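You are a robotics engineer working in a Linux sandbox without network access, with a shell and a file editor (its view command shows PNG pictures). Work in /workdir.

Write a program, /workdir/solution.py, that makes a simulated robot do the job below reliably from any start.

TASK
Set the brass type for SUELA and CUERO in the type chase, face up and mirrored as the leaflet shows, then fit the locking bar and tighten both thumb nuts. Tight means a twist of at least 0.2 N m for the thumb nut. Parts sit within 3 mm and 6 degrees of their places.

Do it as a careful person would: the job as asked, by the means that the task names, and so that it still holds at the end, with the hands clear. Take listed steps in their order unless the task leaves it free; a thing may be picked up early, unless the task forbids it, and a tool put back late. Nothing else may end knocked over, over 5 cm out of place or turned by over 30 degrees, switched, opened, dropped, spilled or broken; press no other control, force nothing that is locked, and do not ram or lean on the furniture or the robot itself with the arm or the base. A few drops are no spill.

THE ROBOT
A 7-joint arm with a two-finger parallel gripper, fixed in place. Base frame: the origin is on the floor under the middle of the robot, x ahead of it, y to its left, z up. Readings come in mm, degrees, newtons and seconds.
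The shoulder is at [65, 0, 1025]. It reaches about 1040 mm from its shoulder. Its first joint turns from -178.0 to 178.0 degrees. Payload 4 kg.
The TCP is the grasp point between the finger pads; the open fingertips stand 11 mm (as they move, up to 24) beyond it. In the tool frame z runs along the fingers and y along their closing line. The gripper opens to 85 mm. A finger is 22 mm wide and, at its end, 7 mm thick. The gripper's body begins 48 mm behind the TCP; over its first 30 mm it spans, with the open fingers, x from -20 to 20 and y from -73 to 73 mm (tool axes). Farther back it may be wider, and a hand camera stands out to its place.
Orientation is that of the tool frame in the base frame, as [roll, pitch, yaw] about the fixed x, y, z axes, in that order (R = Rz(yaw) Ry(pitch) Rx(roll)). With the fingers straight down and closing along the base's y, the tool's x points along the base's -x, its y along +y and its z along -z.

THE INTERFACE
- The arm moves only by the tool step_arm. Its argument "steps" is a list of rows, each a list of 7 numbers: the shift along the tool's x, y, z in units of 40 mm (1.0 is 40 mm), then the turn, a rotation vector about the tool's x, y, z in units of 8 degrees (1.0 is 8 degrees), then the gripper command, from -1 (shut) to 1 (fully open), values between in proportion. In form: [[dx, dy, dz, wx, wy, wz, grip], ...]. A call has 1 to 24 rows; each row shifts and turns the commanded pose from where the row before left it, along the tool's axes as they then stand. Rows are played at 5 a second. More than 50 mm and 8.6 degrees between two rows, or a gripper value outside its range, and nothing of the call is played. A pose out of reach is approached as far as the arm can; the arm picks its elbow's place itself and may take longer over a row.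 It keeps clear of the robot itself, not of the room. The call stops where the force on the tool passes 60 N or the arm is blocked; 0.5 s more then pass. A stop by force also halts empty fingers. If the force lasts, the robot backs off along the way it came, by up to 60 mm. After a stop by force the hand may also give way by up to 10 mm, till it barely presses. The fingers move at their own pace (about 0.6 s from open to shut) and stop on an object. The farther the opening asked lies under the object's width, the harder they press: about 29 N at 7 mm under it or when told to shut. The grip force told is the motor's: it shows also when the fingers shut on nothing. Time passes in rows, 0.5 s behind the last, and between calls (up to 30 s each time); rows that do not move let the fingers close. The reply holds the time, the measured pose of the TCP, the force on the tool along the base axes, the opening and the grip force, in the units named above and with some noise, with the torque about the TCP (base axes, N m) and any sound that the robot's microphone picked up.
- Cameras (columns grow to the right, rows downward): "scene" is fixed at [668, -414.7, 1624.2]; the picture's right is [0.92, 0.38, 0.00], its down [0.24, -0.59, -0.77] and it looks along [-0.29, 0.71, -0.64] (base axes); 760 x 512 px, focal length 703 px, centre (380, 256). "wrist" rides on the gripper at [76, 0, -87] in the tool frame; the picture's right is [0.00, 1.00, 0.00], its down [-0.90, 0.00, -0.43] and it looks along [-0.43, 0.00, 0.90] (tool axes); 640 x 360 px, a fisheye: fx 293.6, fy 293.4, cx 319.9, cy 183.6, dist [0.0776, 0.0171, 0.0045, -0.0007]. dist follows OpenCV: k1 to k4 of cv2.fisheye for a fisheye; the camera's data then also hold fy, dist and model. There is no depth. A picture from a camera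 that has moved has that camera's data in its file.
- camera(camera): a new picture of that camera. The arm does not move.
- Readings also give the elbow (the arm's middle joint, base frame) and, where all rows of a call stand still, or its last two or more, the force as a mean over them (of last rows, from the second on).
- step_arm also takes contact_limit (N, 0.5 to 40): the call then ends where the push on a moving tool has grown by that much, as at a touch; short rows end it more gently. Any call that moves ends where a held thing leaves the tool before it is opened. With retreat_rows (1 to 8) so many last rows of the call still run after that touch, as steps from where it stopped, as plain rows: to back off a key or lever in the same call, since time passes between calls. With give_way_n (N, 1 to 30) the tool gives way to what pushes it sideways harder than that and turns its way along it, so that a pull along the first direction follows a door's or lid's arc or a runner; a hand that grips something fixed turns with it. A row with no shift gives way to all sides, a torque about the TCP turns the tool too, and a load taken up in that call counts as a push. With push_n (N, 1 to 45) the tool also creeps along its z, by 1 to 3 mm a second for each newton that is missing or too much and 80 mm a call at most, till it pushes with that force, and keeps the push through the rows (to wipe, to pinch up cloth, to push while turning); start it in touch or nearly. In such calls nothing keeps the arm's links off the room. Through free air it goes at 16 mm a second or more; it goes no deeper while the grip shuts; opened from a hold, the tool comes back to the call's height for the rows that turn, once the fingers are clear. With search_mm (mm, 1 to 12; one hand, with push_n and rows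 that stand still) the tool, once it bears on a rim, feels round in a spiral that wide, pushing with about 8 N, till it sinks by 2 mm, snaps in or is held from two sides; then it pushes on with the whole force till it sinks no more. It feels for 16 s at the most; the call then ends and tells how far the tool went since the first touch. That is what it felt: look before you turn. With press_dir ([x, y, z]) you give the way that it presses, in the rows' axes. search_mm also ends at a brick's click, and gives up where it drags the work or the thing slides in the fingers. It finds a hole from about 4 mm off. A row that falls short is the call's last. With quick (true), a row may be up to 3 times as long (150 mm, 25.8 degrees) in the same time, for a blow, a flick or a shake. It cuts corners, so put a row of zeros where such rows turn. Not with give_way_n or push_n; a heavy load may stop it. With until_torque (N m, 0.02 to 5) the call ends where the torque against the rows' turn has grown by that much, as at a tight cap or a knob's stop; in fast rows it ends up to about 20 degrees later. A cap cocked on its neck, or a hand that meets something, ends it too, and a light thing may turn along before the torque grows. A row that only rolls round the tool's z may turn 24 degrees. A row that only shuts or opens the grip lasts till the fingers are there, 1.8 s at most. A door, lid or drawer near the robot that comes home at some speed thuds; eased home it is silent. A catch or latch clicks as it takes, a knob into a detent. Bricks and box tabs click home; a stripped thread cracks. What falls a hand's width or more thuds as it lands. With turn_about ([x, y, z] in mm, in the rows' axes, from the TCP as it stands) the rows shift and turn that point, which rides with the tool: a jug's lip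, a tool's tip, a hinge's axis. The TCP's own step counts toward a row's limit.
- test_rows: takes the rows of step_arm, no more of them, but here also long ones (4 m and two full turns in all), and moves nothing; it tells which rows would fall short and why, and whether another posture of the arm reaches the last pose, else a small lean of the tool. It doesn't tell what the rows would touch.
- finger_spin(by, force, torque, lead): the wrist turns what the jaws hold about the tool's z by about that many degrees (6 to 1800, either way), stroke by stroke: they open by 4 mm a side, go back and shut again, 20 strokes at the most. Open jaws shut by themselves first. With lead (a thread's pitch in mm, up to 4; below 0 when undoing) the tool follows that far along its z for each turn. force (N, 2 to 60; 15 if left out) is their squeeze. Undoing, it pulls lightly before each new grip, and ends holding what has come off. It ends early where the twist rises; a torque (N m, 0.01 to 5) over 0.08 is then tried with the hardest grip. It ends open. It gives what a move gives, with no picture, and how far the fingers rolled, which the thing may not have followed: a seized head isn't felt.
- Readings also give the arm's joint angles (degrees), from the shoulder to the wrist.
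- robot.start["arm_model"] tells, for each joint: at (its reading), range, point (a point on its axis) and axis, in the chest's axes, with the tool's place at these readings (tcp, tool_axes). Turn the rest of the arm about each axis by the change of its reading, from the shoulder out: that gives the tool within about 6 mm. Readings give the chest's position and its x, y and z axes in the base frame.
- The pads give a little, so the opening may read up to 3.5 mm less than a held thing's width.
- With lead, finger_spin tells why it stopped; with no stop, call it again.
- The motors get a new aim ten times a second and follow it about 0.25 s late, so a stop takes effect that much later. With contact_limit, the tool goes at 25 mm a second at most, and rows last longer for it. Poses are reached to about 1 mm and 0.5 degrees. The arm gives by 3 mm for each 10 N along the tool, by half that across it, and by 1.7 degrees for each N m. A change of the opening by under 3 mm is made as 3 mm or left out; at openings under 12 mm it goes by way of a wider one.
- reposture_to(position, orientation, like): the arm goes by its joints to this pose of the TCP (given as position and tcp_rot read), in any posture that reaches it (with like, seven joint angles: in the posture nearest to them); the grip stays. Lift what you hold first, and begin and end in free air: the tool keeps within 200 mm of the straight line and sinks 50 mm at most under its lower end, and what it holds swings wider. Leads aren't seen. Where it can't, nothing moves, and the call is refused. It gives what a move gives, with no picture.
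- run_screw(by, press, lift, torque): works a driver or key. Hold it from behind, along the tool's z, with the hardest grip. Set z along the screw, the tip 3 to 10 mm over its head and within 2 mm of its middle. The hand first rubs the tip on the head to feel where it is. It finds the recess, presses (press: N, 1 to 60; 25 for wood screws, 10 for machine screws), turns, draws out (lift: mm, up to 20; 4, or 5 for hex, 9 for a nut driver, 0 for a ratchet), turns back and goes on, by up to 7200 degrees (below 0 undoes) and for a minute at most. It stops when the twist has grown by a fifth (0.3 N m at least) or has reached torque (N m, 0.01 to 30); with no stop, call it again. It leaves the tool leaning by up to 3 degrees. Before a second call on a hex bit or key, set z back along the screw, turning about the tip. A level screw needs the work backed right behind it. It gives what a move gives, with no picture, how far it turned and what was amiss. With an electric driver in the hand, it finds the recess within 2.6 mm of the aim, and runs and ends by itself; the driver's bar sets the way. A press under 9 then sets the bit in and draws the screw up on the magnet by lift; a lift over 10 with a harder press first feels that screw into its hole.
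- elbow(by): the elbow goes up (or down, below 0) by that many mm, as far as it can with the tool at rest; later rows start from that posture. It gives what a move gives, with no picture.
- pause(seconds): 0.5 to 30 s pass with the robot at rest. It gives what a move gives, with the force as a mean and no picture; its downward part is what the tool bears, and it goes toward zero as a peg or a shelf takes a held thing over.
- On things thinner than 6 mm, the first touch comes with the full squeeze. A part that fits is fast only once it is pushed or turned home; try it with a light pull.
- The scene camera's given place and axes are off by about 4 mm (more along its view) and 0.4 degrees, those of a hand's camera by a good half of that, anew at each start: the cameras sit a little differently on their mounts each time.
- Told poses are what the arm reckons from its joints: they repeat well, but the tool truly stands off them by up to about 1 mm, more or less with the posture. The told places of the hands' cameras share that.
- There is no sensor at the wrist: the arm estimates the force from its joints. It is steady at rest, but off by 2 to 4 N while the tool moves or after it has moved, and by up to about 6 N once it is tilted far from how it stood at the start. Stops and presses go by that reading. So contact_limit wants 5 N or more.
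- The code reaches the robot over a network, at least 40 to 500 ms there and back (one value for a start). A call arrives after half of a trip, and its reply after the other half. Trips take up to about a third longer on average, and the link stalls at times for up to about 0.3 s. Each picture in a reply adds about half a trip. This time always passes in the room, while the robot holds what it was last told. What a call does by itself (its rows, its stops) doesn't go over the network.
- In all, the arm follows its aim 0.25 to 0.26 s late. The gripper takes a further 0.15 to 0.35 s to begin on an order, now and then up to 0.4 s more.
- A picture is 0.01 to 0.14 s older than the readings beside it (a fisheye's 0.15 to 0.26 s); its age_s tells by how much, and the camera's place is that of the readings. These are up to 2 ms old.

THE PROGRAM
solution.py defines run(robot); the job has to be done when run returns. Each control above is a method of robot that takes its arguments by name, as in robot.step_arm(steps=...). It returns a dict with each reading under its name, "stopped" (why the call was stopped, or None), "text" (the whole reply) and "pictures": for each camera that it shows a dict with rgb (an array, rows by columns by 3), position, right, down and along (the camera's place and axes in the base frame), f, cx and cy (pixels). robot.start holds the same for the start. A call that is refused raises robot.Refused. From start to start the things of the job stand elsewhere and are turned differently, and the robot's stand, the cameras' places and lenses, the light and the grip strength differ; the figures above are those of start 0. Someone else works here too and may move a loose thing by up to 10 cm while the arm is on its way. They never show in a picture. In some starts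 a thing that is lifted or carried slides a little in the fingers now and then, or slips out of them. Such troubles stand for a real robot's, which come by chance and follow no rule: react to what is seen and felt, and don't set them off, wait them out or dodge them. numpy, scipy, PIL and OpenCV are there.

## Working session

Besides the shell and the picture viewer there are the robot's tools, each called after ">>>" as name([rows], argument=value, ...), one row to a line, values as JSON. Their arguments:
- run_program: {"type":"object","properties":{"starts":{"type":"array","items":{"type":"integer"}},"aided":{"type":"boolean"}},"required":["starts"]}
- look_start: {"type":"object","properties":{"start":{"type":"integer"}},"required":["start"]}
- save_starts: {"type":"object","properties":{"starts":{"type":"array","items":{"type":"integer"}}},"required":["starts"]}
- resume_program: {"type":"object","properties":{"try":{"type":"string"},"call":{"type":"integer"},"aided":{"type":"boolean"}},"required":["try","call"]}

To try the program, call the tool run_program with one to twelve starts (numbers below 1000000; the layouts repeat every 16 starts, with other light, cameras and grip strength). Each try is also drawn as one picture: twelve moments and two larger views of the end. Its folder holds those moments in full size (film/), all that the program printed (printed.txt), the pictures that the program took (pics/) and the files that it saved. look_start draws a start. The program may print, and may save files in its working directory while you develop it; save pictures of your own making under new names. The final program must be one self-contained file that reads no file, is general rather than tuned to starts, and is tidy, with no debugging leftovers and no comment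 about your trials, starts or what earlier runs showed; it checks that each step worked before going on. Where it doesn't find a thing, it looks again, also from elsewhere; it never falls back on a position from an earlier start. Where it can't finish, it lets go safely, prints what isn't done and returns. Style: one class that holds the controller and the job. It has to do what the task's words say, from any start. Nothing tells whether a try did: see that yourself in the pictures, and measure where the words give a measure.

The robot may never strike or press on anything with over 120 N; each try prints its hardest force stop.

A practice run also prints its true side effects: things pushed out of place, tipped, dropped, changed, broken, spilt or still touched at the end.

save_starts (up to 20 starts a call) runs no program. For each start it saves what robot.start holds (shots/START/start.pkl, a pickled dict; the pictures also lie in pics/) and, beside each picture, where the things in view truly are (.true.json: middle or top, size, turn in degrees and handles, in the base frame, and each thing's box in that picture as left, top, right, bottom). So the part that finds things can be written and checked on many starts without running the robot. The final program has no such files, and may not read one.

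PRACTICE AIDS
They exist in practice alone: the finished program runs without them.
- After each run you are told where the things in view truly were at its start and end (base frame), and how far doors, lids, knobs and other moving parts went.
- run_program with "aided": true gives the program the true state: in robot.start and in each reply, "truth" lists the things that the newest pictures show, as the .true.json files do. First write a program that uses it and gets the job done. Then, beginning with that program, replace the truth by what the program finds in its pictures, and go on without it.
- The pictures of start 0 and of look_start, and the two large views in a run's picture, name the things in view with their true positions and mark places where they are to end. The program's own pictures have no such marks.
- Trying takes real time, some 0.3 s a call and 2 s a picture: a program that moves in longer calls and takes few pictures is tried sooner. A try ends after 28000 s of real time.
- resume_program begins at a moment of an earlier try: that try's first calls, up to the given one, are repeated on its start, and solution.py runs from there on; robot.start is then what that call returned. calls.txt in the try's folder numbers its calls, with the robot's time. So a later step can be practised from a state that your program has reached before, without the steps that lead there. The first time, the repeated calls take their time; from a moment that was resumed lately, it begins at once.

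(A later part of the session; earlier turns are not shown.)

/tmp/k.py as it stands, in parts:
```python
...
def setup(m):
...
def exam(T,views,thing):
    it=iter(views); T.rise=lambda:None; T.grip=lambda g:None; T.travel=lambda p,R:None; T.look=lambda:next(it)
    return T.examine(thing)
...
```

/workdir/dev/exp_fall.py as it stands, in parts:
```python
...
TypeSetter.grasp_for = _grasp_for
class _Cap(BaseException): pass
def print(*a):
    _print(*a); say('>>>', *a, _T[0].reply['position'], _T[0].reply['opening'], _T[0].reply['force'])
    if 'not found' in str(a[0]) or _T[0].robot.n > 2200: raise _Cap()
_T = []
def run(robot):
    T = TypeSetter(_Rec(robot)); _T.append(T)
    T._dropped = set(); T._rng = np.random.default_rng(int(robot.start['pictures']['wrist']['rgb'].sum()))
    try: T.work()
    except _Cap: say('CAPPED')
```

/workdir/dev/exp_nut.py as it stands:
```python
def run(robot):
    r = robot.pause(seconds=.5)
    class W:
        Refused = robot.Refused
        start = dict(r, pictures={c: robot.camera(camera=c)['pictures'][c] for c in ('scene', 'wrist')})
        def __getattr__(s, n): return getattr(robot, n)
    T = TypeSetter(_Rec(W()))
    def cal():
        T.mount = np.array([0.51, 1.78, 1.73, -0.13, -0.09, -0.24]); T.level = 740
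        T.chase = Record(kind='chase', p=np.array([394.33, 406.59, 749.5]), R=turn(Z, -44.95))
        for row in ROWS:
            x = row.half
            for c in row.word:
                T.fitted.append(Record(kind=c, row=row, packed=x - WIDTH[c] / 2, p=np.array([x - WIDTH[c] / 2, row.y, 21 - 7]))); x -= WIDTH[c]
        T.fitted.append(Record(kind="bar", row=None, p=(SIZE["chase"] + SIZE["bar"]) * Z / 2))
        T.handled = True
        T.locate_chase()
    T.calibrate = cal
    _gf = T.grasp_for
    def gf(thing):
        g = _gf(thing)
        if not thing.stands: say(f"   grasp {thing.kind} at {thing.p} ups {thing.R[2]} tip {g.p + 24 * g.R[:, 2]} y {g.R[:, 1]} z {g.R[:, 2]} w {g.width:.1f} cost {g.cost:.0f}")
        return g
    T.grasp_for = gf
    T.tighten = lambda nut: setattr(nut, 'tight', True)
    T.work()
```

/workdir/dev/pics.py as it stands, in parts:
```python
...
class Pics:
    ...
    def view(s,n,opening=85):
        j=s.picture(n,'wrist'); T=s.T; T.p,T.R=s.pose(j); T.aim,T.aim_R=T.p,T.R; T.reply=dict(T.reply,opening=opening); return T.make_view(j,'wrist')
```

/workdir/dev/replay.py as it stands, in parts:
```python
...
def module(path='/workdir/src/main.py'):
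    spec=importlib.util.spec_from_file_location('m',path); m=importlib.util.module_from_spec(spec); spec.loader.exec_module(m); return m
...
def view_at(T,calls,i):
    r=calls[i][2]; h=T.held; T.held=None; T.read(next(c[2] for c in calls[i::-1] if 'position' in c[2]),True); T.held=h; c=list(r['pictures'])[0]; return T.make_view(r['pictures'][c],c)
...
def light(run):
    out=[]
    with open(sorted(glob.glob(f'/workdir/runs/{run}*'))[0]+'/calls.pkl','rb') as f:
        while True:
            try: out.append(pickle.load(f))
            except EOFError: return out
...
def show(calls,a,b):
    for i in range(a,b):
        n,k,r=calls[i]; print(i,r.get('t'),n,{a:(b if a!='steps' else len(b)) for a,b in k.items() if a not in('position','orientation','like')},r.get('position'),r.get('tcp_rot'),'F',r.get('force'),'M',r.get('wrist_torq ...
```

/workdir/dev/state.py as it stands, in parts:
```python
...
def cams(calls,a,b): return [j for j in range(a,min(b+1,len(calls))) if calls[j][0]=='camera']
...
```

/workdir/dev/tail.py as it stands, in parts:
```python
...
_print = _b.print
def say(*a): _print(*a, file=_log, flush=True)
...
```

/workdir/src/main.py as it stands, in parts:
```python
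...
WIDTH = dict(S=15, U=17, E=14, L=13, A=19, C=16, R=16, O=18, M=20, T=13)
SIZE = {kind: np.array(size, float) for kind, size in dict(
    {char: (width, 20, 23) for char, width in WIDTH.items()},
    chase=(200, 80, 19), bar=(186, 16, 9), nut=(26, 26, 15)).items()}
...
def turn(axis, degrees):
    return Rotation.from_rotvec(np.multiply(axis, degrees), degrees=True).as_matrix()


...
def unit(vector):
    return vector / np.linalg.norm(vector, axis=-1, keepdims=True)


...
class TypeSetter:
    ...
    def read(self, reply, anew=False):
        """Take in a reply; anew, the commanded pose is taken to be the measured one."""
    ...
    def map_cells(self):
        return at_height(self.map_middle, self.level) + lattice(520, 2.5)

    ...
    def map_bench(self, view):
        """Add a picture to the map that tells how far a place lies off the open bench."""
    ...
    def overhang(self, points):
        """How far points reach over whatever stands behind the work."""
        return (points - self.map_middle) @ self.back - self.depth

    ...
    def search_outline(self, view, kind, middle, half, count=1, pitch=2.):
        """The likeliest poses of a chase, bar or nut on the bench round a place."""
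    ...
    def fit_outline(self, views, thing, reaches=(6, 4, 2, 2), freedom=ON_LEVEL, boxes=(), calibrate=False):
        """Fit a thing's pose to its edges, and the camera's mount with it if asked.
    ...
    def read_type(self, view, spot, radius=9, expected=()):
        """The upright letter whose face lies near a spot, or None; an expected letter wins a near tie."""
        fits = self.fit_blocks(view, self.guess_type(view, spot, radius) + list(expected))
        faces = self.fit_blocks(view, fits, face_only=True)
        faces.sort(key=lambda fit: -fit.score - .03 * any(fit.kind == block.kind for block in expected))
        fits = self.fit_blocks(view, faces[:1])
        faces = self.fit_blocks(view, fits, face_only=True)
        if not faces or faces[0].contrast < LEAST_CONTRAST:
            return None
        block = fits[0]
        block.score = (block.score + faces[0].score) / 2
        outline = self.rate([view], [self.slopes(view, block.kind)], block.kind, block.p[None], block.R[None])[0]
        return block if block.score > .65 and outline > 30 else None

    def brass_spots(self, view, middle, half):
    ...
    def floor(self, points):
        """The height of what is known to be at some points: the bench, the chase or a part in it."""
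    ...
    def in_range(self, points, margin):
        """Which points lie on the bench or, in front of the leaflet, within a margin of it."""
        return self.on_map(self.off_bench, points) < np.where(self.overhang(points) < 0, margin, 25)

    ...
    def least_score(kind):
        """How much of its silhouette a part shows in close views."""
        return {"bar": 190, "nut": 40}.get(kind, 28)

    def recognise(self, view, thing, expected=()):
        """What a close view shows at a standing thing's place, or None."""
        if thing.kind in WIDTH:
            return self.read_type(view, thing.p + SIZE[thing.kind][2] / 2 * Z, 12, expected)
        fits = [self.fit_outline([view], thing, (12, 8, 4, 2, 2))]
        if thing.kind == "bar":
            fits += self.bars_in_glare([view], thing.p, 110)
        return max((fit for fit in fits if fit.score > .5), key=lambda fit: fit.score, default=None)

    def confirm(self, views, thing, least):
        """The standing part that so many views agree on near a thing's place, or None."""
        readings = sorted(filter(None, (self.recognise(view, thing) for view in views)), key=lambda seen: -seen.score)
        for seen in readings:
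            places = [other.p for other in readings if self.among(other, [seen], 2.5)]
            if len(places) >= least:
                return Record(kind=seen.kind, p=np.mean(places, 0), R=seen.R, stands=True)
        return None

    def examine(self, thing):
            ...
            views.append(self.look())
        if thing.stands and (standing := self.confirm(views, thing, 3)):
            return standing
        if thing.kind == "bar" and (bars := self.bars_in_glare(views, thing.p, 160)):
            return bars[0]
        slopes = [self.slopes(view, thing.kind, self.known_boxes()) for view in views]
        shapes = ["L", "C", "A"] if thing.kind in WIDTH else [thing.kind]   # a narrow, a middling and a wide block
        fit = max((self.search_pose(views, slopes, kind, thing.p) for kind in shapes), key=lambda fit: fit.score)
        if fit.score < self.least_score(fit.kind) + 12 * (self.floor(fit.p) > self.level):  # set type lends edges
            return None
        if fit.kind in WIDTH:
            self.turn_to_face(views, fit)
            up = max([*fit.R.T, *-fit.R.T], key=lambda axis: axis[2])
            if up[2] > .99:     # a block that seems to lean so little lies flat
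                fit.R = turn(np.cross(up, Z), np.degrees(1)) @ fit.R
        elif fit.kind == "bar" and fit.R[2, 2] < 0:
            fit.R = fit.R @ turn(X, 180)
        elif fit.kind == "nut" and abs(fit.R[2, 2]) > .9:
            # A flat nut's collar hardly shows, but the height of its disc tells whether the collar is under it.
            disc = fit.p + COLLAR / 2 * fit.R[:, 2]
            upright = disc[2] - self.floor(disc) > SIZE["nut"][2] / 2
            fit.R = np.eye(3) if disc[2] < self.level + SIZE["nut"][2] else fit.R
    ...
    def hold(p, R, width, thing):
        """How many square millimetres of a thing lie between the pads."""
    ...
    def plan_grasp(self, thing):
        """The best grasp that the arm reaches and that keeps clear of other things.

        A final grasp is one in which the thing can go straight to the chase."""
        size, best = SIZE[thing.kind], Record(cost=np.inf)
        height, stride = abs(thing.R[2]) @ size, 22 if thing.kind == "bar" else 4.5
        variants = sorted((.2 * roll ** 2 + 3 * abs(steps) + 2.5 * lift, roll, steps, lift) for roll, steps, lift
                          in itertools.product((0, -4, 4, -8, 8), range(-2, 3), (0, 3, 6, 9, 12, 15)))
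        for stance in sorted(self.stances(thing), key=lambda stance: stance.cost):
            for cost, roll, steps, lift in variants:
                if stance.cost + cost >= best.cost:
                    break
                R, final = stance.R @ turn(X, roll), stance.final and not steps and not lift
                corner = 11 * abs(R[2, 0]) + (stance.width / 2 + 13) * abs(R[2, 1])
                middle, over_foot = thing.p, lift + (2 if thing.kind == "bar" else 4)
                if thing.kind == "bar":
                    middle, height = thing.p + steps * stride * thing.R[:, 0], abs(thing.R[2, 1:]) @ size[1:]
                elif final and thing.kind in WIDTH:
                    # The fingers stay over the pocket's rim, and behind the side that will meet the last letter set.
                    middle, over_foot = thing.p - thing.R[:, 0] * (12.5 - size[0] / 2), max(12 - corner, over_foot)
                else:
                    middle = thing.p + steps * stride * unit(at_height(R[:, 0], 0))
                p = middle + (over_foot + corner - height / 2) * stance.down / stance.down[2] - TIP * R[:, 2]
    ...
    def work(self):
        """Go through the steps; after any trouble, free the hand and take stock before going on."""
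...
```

View /tmp/v.png

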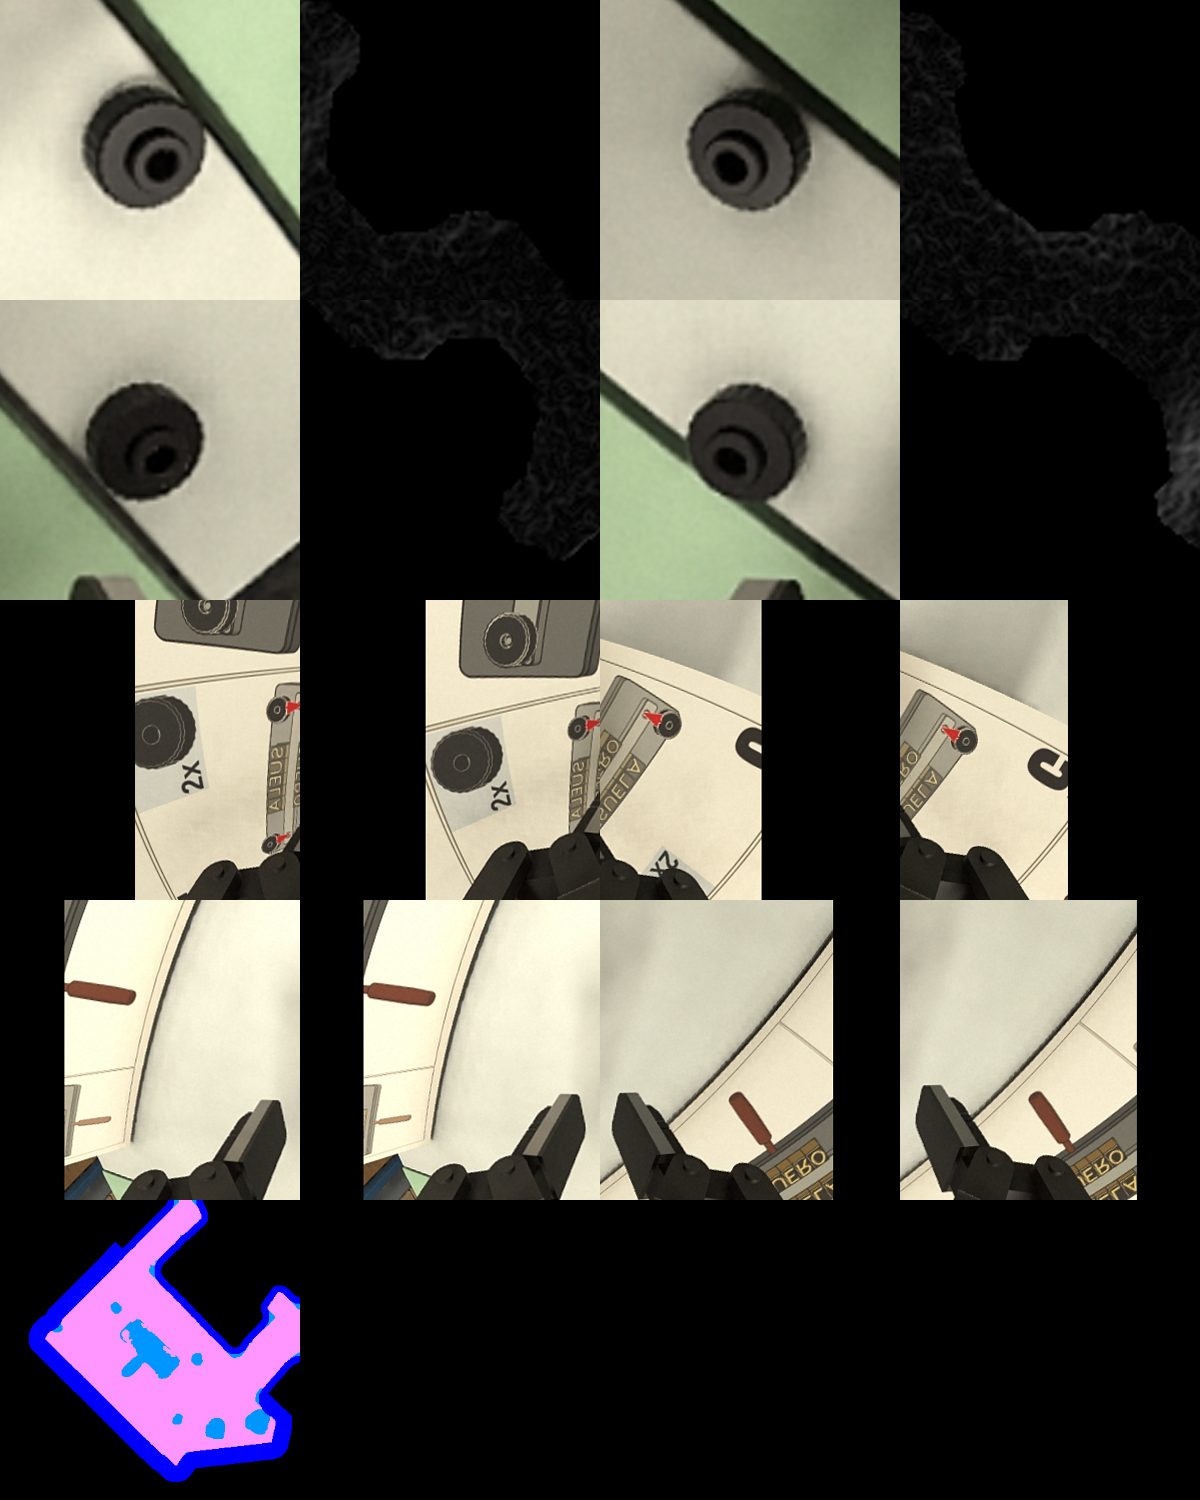

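```bash
cd /workdir; python3 - <<'E'
s=open('dev/exp_nut.py').read()
s=s.replace("        T.handled = True\n","        T.handled = True\n        T.bench |= np.linalg.norm(T.map_cells() - [82, 480, 740], axis=-1) < 32\n        T.loose = [Record(kind=k, p=np.array(p), R=turn(Z, y), stands=True, sure=True, plain=True, clearness=np.inf) for k, p, y in (('nut', [554.9, 367.6, 747.5], 0), ('T', [488.9, 162.5, 751.5], -34), ('M', [276.6, 544.1, 751.5], -51))]\n")
s=s.replace("    T.work()\n","    _T.append(T)\n    try: T.work()\n    except _Cap: say('CAPPED')\n")
s+='''
class _Cap(BaseException): pass
_T = []
def print(*a):
    _print(*a); say('>>>', *a)
    if 'not found' in str(a[0]) or _T[0].robot.n > 230: raise _Cap()
'''
open('dev/exp_nut.py','w').write(s)
E
cat > /tmp/barstat.py <<'E'
import sys; sys.path.insert(0,'/workdir/dev')
from pics import *
m=module()
for run in sorted(glob.glob('/workdir/runs/042_*')+glob.glob('/workdir/runs/039_*')+glob.glob('/workdir/runs/032_*')):
    run=os.path.basename(run)
    try:
        P=Pics(run,m); T=P.T; out=[]
        for n in P.ns[7:11]:
            v=P.view(n); middle = v.p + v.R[:, 2] * (T.level - v.p[2]) / v.R[2, 2]
            fits=[T.fit_outline([v],g,(4,2,2)) for g in T.search_outline(v,'bar',middle,380,5)]
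            out+=[(round(float(f.score),2),int(f.p[0]),int(f.p[1]),round(float(f.score+m.unit(v.p-f.p)[2]),2)) for f in fits if f.score>.4 and T.in_range(f.p,130)[0] and (abs((f.p - T.chase.p) @ T.chase.R) > m.SIZE["chase"] / 2)[:2].any()]
        out.sort(reverse=True); b=out[0]
        print(run,'true',[o[0] for o in out if np.hypot(o[1]-b[1],o[2]-b[2])<8],'other',[(o[0],int(np.hypot(o[1]-b[1],o[2]-b[2]))) for o in out if np.hypot(o[1]-b[1],o[2]-b[2])>=8],flush=True)
    except Exception as e: print(run,'ERR',e,flush=True)
E
(OMP_NUM_THREADS=1 nohup python3 /tmp/barstat.py > /tmp/barstat.txt 2>&1 &); cat src/main.py dev/tail.py dev/exp_nut.py > solution.py; python3 -c "import ast;ast.parse(open('solution.py').read())"
```

```text
(no output)
```

>>> resume_program(try="042_start313", call=800, aided=true)

```text
start 313: the program ran to its end; ended at 1757 s after 117 calls; force stops 0; side effects: none; picture: runs/044_start313/film.png
truly, at the start (base frame, mm): letter s type middle [540.0, 159.0, 752.0], turned 177.0 degrees; letter u type middle [218.0, 327.0, 752.0], turned 81.0 degrees; letter e type middle [561.0, 274.0, 752.0], turned 139.0 degrees; letter l type middle [303.0, 623.0, 752.0], turned -155.0 degrees; letter a type middle [609.0, 348.0, 752.0], turned -1.0 degrees; letter c type middle [175.0, 438.0, 752.0], turned 59.0 degrees; letter u type middle [464.0, 241.0, 752.0], turned 9.0 degrees; letter e type middle [388.0, 514.0, 752.0], turned -10.0 degrees; letter r type middle [730.0, 350.0, 752.0], turned -92.0 degrees; letter o type middle [195.0, 487.0, 752.0], turned -126.0 degrees; locking bar middle [456.0, 512.0, 744.0], turned -41.0 degrees; thumb nut middle [130.0, 490.0, 747.0], turned -101.0 degrees; thumb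 nut middle [554.0, 368.0, 747.0], turned 89.0 degrees; type chase middle [362.0, 377.0, 760.0], turned -45.0 degrees; letter t type middle [488.0, 163.0, 752.0], turned -35.0 degrees; letter m type middle [276.0, 544.0, 752.0], turned -51.0 degrees
truly, at the end (base frame, mm): letter s type middle [429.0, 397.0, 764.0], turned 135.0 degrees; letter u type middle [390.0, 381.0, 764.0], turned -45.0 degrees; letter e type middle [407.0, 419.0, 764.0], turned -45.0 degrees; letter l type middle [395.0, 430.0, 764.0], turned -45.0 degrees; letter a type middle [384.0, 442.0, 764.0], turned -45.0 degrees; letter c type middle [402.0, 369.0, 764.0], turned -45.0 degrees; letter u type middle [418.0, 408.0, 764.0], turned -45.0 degrees; letter e type middle [380.0, 392.0, 764.0], turned -45.0 degrees; letter r type middle [369.0, 403.0, 764.0], turned -45.0 degrees; letter o type middle [357.0, 415.0, 764.0], turned 135.0 degrees; locking bar middle [393.0, 406.0, 763.0], turned -45.0 degrees; thumb nut middle [448.0, 349.0, 781.0], turned 58.0 degrees; thumb nut middle [336.0, 463.0, 781.0], turned 90.0 degrees; type chase middle [362.0, 376.0, 760.0], turned -45.0 degrees; letter m type middle [276.0, 544.0, 752.0], turned -51.0 degrees; leaflet middle [605.0, 595.0, 873.0], turned -46.0 degrees
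Trouble: nut slipped out of the fingers
The job is done.
```

```bash
cd /workdir; cp dev/main_v042.py solution.py; cut -c1-250 runs/044_start313/log.txt | head -100; cat /tmp/barstat.txt
```

```text
18 t1577 survey nut1.96 T1.87 M1.86 missing ['nut']
18 t1577 suspects nut[ 74.57 482.25 746.62] y55.9 s52.76 (err [ 3.6  0.3 -0.4] 162) nut[393.32 433.59 792.83] y26.7 s30.07 (err [-160.7   65.6   45.8] -62) nut[455.19 747.67 766.16] y-128.2 s23.84 (err [-98.8 379.7  19.2] 143) nut[457.94 757.52 757.6
33 t1617 examine nut[ 71.84 481.55 746.85] y0.0 s109.11 (err [ 0.8 -0.4 -0.2] 106) stands False z [ 0. -0. -1.]
   grasp nut at [ 71.84 481.55 746.85] ups [ 0.  0. -1.] tip [ 80.54 483.88 749.65] y [-0.26  0.97 -0.  ] z [ 0.55  0.15 -0.82] w 26.0 cost 152
   !39 step_arm [99.9, 461.0, 830.5] 0.0 stopped in row 4: the held thing left the tool; the commanded pose is now the measured one
>>> Trouble: nut slipped out of the fingers
58 t1671 survey nut1.93 T1.88 M1.86 nut1.64 missing []
73 t1700 recognise nut[ 94.39 514.19 747.5 ] y5.9 s0.56 (err [1.4 1.2 0.5] -88)
73 t1700 recognise nut[ 93.56 514.45 747.5 ] y10.6 s0.78 (err [0.6 1.4 0.5] -83)
73 t1700 recognise nut[ 92.84 513.   747.5 ] y22.4 s0.89 (err [-0.2 -0.   0.5] -72)
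73 t1700 recognise nut[ 93.35 511.62 747.5 ] y-0.3 s0.89 (err [ 0.3 -1.4  0.5] -94)
73 t1700 examine nut[ 93.53 513.31 747.5 ] y22.4 (err [0.5 0.3 0.5] -72) stands True z [0. 0. 1.]
73 t1700 review_rows True
77 t1704 recognise nut[ 92.84 512.31 747.5 ] y9.4 s0.92 (err [-0.2 -0.7  0.5] -85)
84 t1714 take held [ 0.16 -0.   20.5 ] final True lean [-0.01 -0.   -1.  ] open 25.2 F 30.9 J [ 74.  38. -14.  96.  12.  47.  79.]
88 t1719 check_chase True chase[391.95 406.   749.5 ] y-44.9 s0.74
88 t1719 hover  TRUE slide [0.9 0.2 0.6] tilt 0
91 t1725 lower 80.00 0 22.00 12.00 -> True at [80.16 -0.11 32.3 ] held [ 0.16 -0.   20.5 ] under 15.3 F [2.7, 0.3, 1.0]
97 t1732 recognise nut[554.29 367.18 747.5 ] y7.7 s0.86 (err [ 0.3 -0.8  0.5] -81)
103 t1741 take held [ 0.1  0.  19.8] final True lean [ 0. -0. -1.] open 25.2 F 30.6 J [34. 53. -6. 63.  5. 64. 94.]
107 t1746 check_chase True chase[392.06 405.79 749.5 ] y-45.2 s0.72
107 t1746 hover  TRUE slide [ 0.8 -0.1 -0.3] tilt 1
110 t1752 lower -80.00 0 22.00 12.00 -> True at [-79.78   0.22  32.  ] held [ 0.1  0.  19.8] under 15.0 F [1.4, 0.6, 1.0]
>>> The job is done.
032_start104 true [0.71, 0.65, 0.63] other [(0.43, 244)]
032_start105 true [0.82, 0.64, 0.42] other [(0.44, 38), (0.42, 53), (0.41, 69), (0.41, 60)]
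032_start106 true [0.86, 0.78, 0.64] other [(0.51, 334)]
032_start107 true [0.81, 0.74] other [(0.5, 486), (0.42, 188), (0.41, 569)]
032_start108 true [0.86, 0.72] other [(0.5, 43), (0.49, 50), (0.41, 149), (0.41, 299), (0.4, 572)]
032_start109 true [0.76, 0.75] other [(0.45, 127)]
032_start110 true [0.85, 0.75, 0.7] other [(0.58, 33), (0.45, 82), (0.43, 211)]
032_start111 true [0.6, 0.56, 0.44] other [(0.46, 14)]
039_start300 true [0.86, 0.79] other [(0.5, 58), (0.5, 41), (0.45, 146), (0.42, 199), (0.41, 426)]
039_start301 true [0.81, 0.75] other [(0.45, 653)]
039_start302 true [0.83, 0.75, 0.6] other [(0.51, 44), (0.45, 382), (0.41, 200)]
039_start303 true [0.75, 0.68, 0.55] other [(0.54, 526), (0.49, 467)]
039_start304 true [0.76, 0.62, 0.45] other [(0.41, 81)]
039_start305 true [0.79, 0.74, 0.72] other [(0.5, 50), (0.44, 141), (0.42, 129), (0.41, 80)]
039_start306 true [0.74] other [(0.45, 302), (0.45, 606), (0.44, 148), (0.44, 321), (0.44, 604), (0.43, 349), (0.42, 228)]
039_start307 true [0.84, 0.72] other [(0.73, 32), (0.42, 110), (0.42, 138), (0.41, 98)]
042_start308 true [0.76] other [(0.43, 380), (0.42, 259), (0.41, 293), (0.41, 465), (0.41, 541)]
042_start309 true [0.83, 0.72, 0.72] other [(0.46, 108), (0.42, 120)]
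042_start310 true [0.77, 0.75, 0.64] other [(0.54, 55), (0.53, 41), (0.43, 114)]
042_start311 true [0.81] other [(0.66, 9), (0.57, 33), (0.43, 108), (0.42, 379)]
042_start312 true [0.62, 0.6] other [(0.43, 231), (0.42, 321), (0.42, 326)]
042_start313 true [0.83, 0.7, 0.61] other [(0.51, 185), (0.46, 338), (0.42, 378)]
```

```bash
cd /workdir; python3 - <<'E'
s=open('src/main.py').read()
def rep(a,b):
    global s
    assert s.count(a)==1,a
    s=s.replace(a,b)
rep('''    def recognise(self, view, thing, expected=()):
        """What a close view shows at a standing thing's place, or None."""''','''    def recognise(self, view, thing, expected=(), least_share=.5):
        """What a close view shows at a standing thing's place, or None."""''')
rep('''        return max((fit for fit in fits if fit.score > .5), key=lambda fit: fit.score, default=None)
''','''        return max((fit for fit in fits if fit.score > least_share), key=lambda fit: fit.score, default=None)
''')
rep('''        readings = sorted(filter(None, (self.recognise(view, thing) for view in views)), key=lambda seen: -seen.score)
''','''        share = .4 if thing.kind == "bar" else .5   # a grey bar on a grey bench shows few of its edges
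        readings = filter(None, (self.recognise(view, thing, least_share=share) for view in views))
        readings = sorted(readings, key=lambda seen: -seen.score)
''')
rep('''            return None
        if fit.kind in WIDTH:
            self.turn_to_face''','''            return None
        foot = (fit.p + self.solids[fit.kind][:, 0] @ fit.R.T)[:, 2].min()
        if self.overhang(fit.p) > -20 and foot > self.level + 4:    # the leaflet's pictures look like floating parts
            return None
        if fit.kind in WIDTH:
            self.turn_to_face''')
rep('''        height, stride = abs(thing.R[2]) @ size, 22 if thing.kind == "bar" else 4.5
''','''        height, stride = abs(thing.R[2]) @ size, 22 if thing.kind == "bar" else 4.5
        thin = thing.kind == "bar" or thing.kind == "nut" and thing.R[2, 2] < -.9
''')
rep('''lift + (2 if thing.kind == "bar" else 4)''','''lift + (2 if thin else 4)''')
open('src/main.py','w').write(s)
E
awk 'length>120' src/main.py; cat > /tmp/l.py <<'E'
import sys; sys.path.insert(0,'/workdir/dev'); sys.path.insert(0,'/tmp')
import k
from k import *
from pics import Pics
T=setup(m)
for j in cams(calls,139,177)[-12:]: T.map_bench(view_at(T,calls,j))
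for j in cams(calls,1368,1386): T.map_bench(view_at(T,calls,j))
for a,b,p in ((1417,1431,[548,793,768]),(1459,1473,[556,717,751]),(1503,1517,[551,724,753])):
    views=[view_at(T,calls,j) for j in cams(calls,a,b)]
    sp=T.search_pose
    def spy(*a):
        f=sp(*a); print('  raw',f.p,f.score,'foot',(f.p + T.solids['nut'][:, 0] @ f.R.T)[:, 2].min(),'over',T.overhang(f.p)); return f
    T.search_pose=spy
    print(a,exam(T,views,m.Record(kind='nut',p=np.array(p,float),stands=False)))
    del T.search_pose
P=Pics('042_start312',m); T=P.T
print(exam(T,[P.view(n) for n in (57,61,67,70)],m.Record(kind='bar',p=np.array([697.8,581.2,744.5]),R=m.turn(m.Z,84),stands=True)))
P=Pics('042_start313',m); T=P.T; P.view(893)
for p in ([71.8,481.5,747.5],[300,250,747.5],[520,300,747.5]):
    f=m.Record(kind='nut',p=np.array(p),R=m.turn(m.X,180),stands=False)
    g=T.plan_grasp(f); print('   tip',g.p+24*g.R[:,2],'y',g.R[:,1],'z',g.R[:,2],'w',g.width,'cost %.0f'%g.cost,'hold',T.hold(g.p,g.R,g.width,f))
c=light('044_start313'); show(c,34,41)
E
python3 /tmp/l.py; tail -8 /tmp/barstat.txt
```

```text
  raw [530.58 787.24 777.99] 52.74184349934542 foot 763.3044640449349 over 186.2626974930232
1417 None
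  raw [550.53 739.87 748.05] 45.01540660104556 foot 736.147356824096 over 166.6385817746284
1459 namespace(kind='nut', p=array([550.53, 739.87, 748.05]), R=array([[ 0.53, -0.27,  0.8 ],
       [-0.21,  0.88,  0.43],
       [-0.82, -0.4 ,  0.41]]), score=np.float64(45.01540660104556), stands=np.False_)
  raw [551.06 737.96 748.17] 45.63676354846619 foot 736.1015936789214 over 165.6543201150082
1503 namespace(kind='nut', p=array([551.06, 737.96, 748.17]), R=array([[-0.44, -0.42,  0.79],
       [ 0.89, -0.08,  0.45],
       [-0.12,  0.9 ,  0.41]]), score=np.float64(45.63676354846619), stands=np.False_)
namespace(kind='bar', p=array([696.79, 579.91, 744.5 ]), R=array([[ 0.1, -1. ,  0. ],
       [ 1. ,  0.1,  0. ],
       [ 0. ,  0. ,  1. ]]), stands=True)
   tip [ 80.49 483.83 748.31] y [-0.26  0.97 -0.  ] z [ 0.55  0.15 -0.82] w 26.0 cost 116 hold 64.0
   tip [308.69 247.67 748.31] y [ 0.26  0.97 -0.  ] z [ 0.55 -0.15 -0.82] w 26.0 cost 116 hold 64.0
   tip [527.79 295.5  748.31] y [ 0.5   0.87 -0.  ] z [ 0.5  -0.29 -0.82] w 26.0 cost 116 hold 64.0
34 1622.0 step_arm {'steps': 6} [68.0, 480.3, 831.1] [-179.8, 34.9, -164.8] F [1.4, 1.2, 1.8] M [-0.06, 0.5, 0.1] 34.9 0.0 
35 1623.9 step_arm {'steps': 3} [67.6, 480.0, 798.1] [-179.9, 34.8, -164.8] F [2.3, 1.3, 0.5] M [-0.05, 0.44, 0.02] 34.9 0.0 
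36 1626.5 step_arm {'steps': 10, 'contact_limit': 9} [67.3, 480.1, 769.3] [-179.8, 34.9, -164.8] F [1.5, 2.0, 1.5] M [-0.13, 0.47, 0.01] 34.9 0.0 
37 1627.8 step_arm {'steps': 1} [67.3, 480.1, 769.4] [-179.8, 34.9, -164.8] F [1.7, 1.9, 1.7] M [-0.11, 0.49, 0.01] 26.0 31.1 
38 1628.8 step_arm {'steps': 2} [68.3, 479.9, 800.1] [-179.8, 34.8, -164.9] F [0.5, 0.6, 0.0] M [-0.06, 0.25, 0.08] 26.0 31.1 
39 1630.0 step_arm {'steps': 4} [99.9, 461.0, 830.5] [-179.9, 34.8, -164.8] F [1.8, 1.7, 1.0] M [-0.16, 0.37, 0.07] 0.0 25.4 stopped in row 4: the held thing left the tool; the commanded pose is 
40 1631.4 step_arm {'steps': 1} [99.8, 461.3, 830.5] [-179.9, 34.8, -164.8] F [1.7, 1.5, 1.0] M [-0.14, 0.4, 0.09] 50.4 0.1 
042_start312 true [0.62, 0.6] other [(0.43, 231), (0.42, 321), (0.42, 326)]
042_start313 true [0.83, 0.7, 0.61] other [(0.51, 185), (0.46, 338), (0.42, 378)]
042_start314 true [0.72, 0.64] other [(0.47, 334), (0.44, 523)]
042_start315 true [0.83, 0.77] other []
042_start316 true [0.81, 0.75] other [(0.49, 55), (0.49, 45), (0.44, 146), (0.44, 437), (0.43, 566)]
042_start317 true [0.8, 0.8] other []
042_start318 true [0.84, 0.84, 0.75] other [(0.5, 43), (0.41, 206)]
042_start319 true [0.76, 0.62] other [(0.42, 357), (0.41, 175)]
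```

```bash
cd /workdir; grep -h "examine" runs/03[3-9]*/log.txt runs/04[01]*/log.txt 2>/dev/null | grep -o "examine [A-Za-z]*\[[^]]*\] y[-0-9.]* s[0-9.]*" | sed -E 's/examine ([A-Za-z]*)\[.*s([0-9.]*)/\1 \2/' | awk '{k=($1=="nut"||$1=="bar")?$1:"type"; a[k]=a[k]" "int($2)} END{for(k in a) print k":"a[k]}'
```

```text
nut: 89 86 85 81 85 101 95 88 91 69 127 119 77
type: 118 118 135 124 128 82 130 141 78 128 126 136 130 58 115 133 130 133 138 130 114 116 114 55 93 81 118 107 63 128 85 131 121 76 99 97 105 123 98 107 109 121 89 123 97 118 71 78 87 83 86 119 90 101 137 126 140 91 75 130 116 121 123 117 122 124 146 76 115 65 125 126 114 121 128 131 135 108 110 100 114 114 128 87
bar: 282 273 274 286 277 273 274 282 244 259 256 448
```

```bash
cd /workdir; python3 - <<'E'
s=open('src/main.py').read()
def rep(a,b):
    global s
    assert s.count(a)==1,a
    s=s.replace(a,b)
rep('''        if fit.score < self.least_score(fit.kind) + 12 * (self.floor(fit.p) > self.level):  # set type lends edges
            return None
        foot = (fit.p + self.solids[fit.kind][:, 0] @ fit.R.T)[:, 2].min()
        if self.overhang(fit.p) > -20 and foot > self.level + 4:    # the leaflet's pictures look like floating parts
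            return None
''','''        # The set type and the leaflet's pictures lend edges of their own.
        lent = 12 * (self.floor(fit.p) > self.level) + 25 * (self.overhang(fit.p) > 0)
        if fit.score < self.least_score(fit.kind) + lent:
            return None
''')
open('src/main.py','w').write(s)
E
awk 'length>120' src/main.py; python3 /tmp/l.py 2>&1 | head -12; cp src/main.py solution.py; cp src/main.py dev/main_v045.py; diff dev/main_v042.py solution.py; python3 -m pyflakes solution.py 2>&1 | head
```

```text
  raw [530.58 787.24 777.99] 52.74184349934542 foot 763.3044640449349 over 186.2626974930232
1417 None
  raw [550.53 739.87 748.05] 45.01540660104556 foot 736.147356824096 over 166.6385817746284
1459 None
  raw [551.06 737.96 748.17] 45.63676354846619 foot 736.1015936789214 over 165.6543201150082
1503 None
namespace(kind='bar', p=array([696.79, 579.91, 744.5 ]), R=array([[ 0.1, -1. ,  0. ],
       [ 1. ,  0.1,  0. ],
       [ 0. ,  0. ,  1. ]]), stands=True)
   tip [ 80.49 483.83 748.31] y [-0.26  0.97 -0.  ] z [ 0.55  0.15 -0.82] w 26.0 cost 116 hold 64.0
   tip [308.69 247.67 748.31] y [ 0.26  0.97 -0.  ] z [ 0.55 -0.15 -0.82] w 26.0 cost 116 hold 64.0
   tip [527.79 295.5  748.31] y [ 0.5   0.87 -0.  ] z [ 0.5  -0.29 -0.82] w 26.0 cost 116 hold 64.0
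936c936
<     def recognise(self, view, thing, expected=()):
---
>     def recognise(self, view, thing, expected=(), least_share=.5):
943c943
<         return max((fit for fit in fits if fit.score > .5), key=lambda fit: fit.score, default=None)
---
>         return max((fit for fit in fits if fit.score > least_share), key=lambda fit: fit.score, default=None)
947c947,949
<         readings = sorted(filter(None, (self.recognise(view, thing) for view in views)), key=lambda seen: -seen.score)
---
>         share = .4 if thing.kind == "bar" else .5   # a grey bar on a grey bench shows few of its edges
>         readings = filter(None, (self.recognise(view, thing, least_share=share) for view in views))
>         readings = sorted(readings, key=lambda seen: -seen.score)
970c972,974
<         if fit.score < self.least_score(fit.kind) + 12 * (self.floor(fit.p) > self.level):  # set type lends edges
---
>         # The set type and the leaflet's pictures lend edges of their own.
>         lent = 12 * (self.floor(fit.p) > self.level) + 25 * (self.overhang(fit.p) > 0)
>         if fit.score < self.least_score(fit.kind) + lent:
1005a1010,1019
>     @staticmethod
>     def hold(p, R, width, thing):
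>         """How many square millimetres of a thing lie between the pads."""
>         points, half = (p + (PADS * [1, width, 1]) @ R.T - thing.p) @ thing.R, SIZE[thing.kind] / 2
>         inside = (abs(points) < half).all(1)
>         if thing.kind == "nut":     # the disc's widest part counts alone, and twice: beside it, the pads squeeze it out
>             aside = points @ np.cross(Z, R[:, 1] @ thing.R)
>             inside = 2 * (inside & (abs(aside) < 3) & (points[:, 2] > COLLAR - half[2]))
>         return inside.sum() * 4 / 3
> 
1052a1067
>         thin = thing.kind == "bar" or thing.kind == "nut" and thing.R[2, 2] < -.9
1061c1076
<                 middle, over_foot = thing.p, lift + (2 if thing.kind == "bar" else 4)
---
>                 middle, over_foot = thing.p, lift + (2 if thin else 4)
1070,1071c1085
<                 between = (p + (PADS * [1, stance.width, 1]) @ R.T - thing.p) @ thing.R
<                 hold = (abs(between) < size / 2).all(1).sum() * 4 / 3
---
>                 hold = self.hold(p, R, stance.width, thing)
python3.13: No module named pyflakes
```

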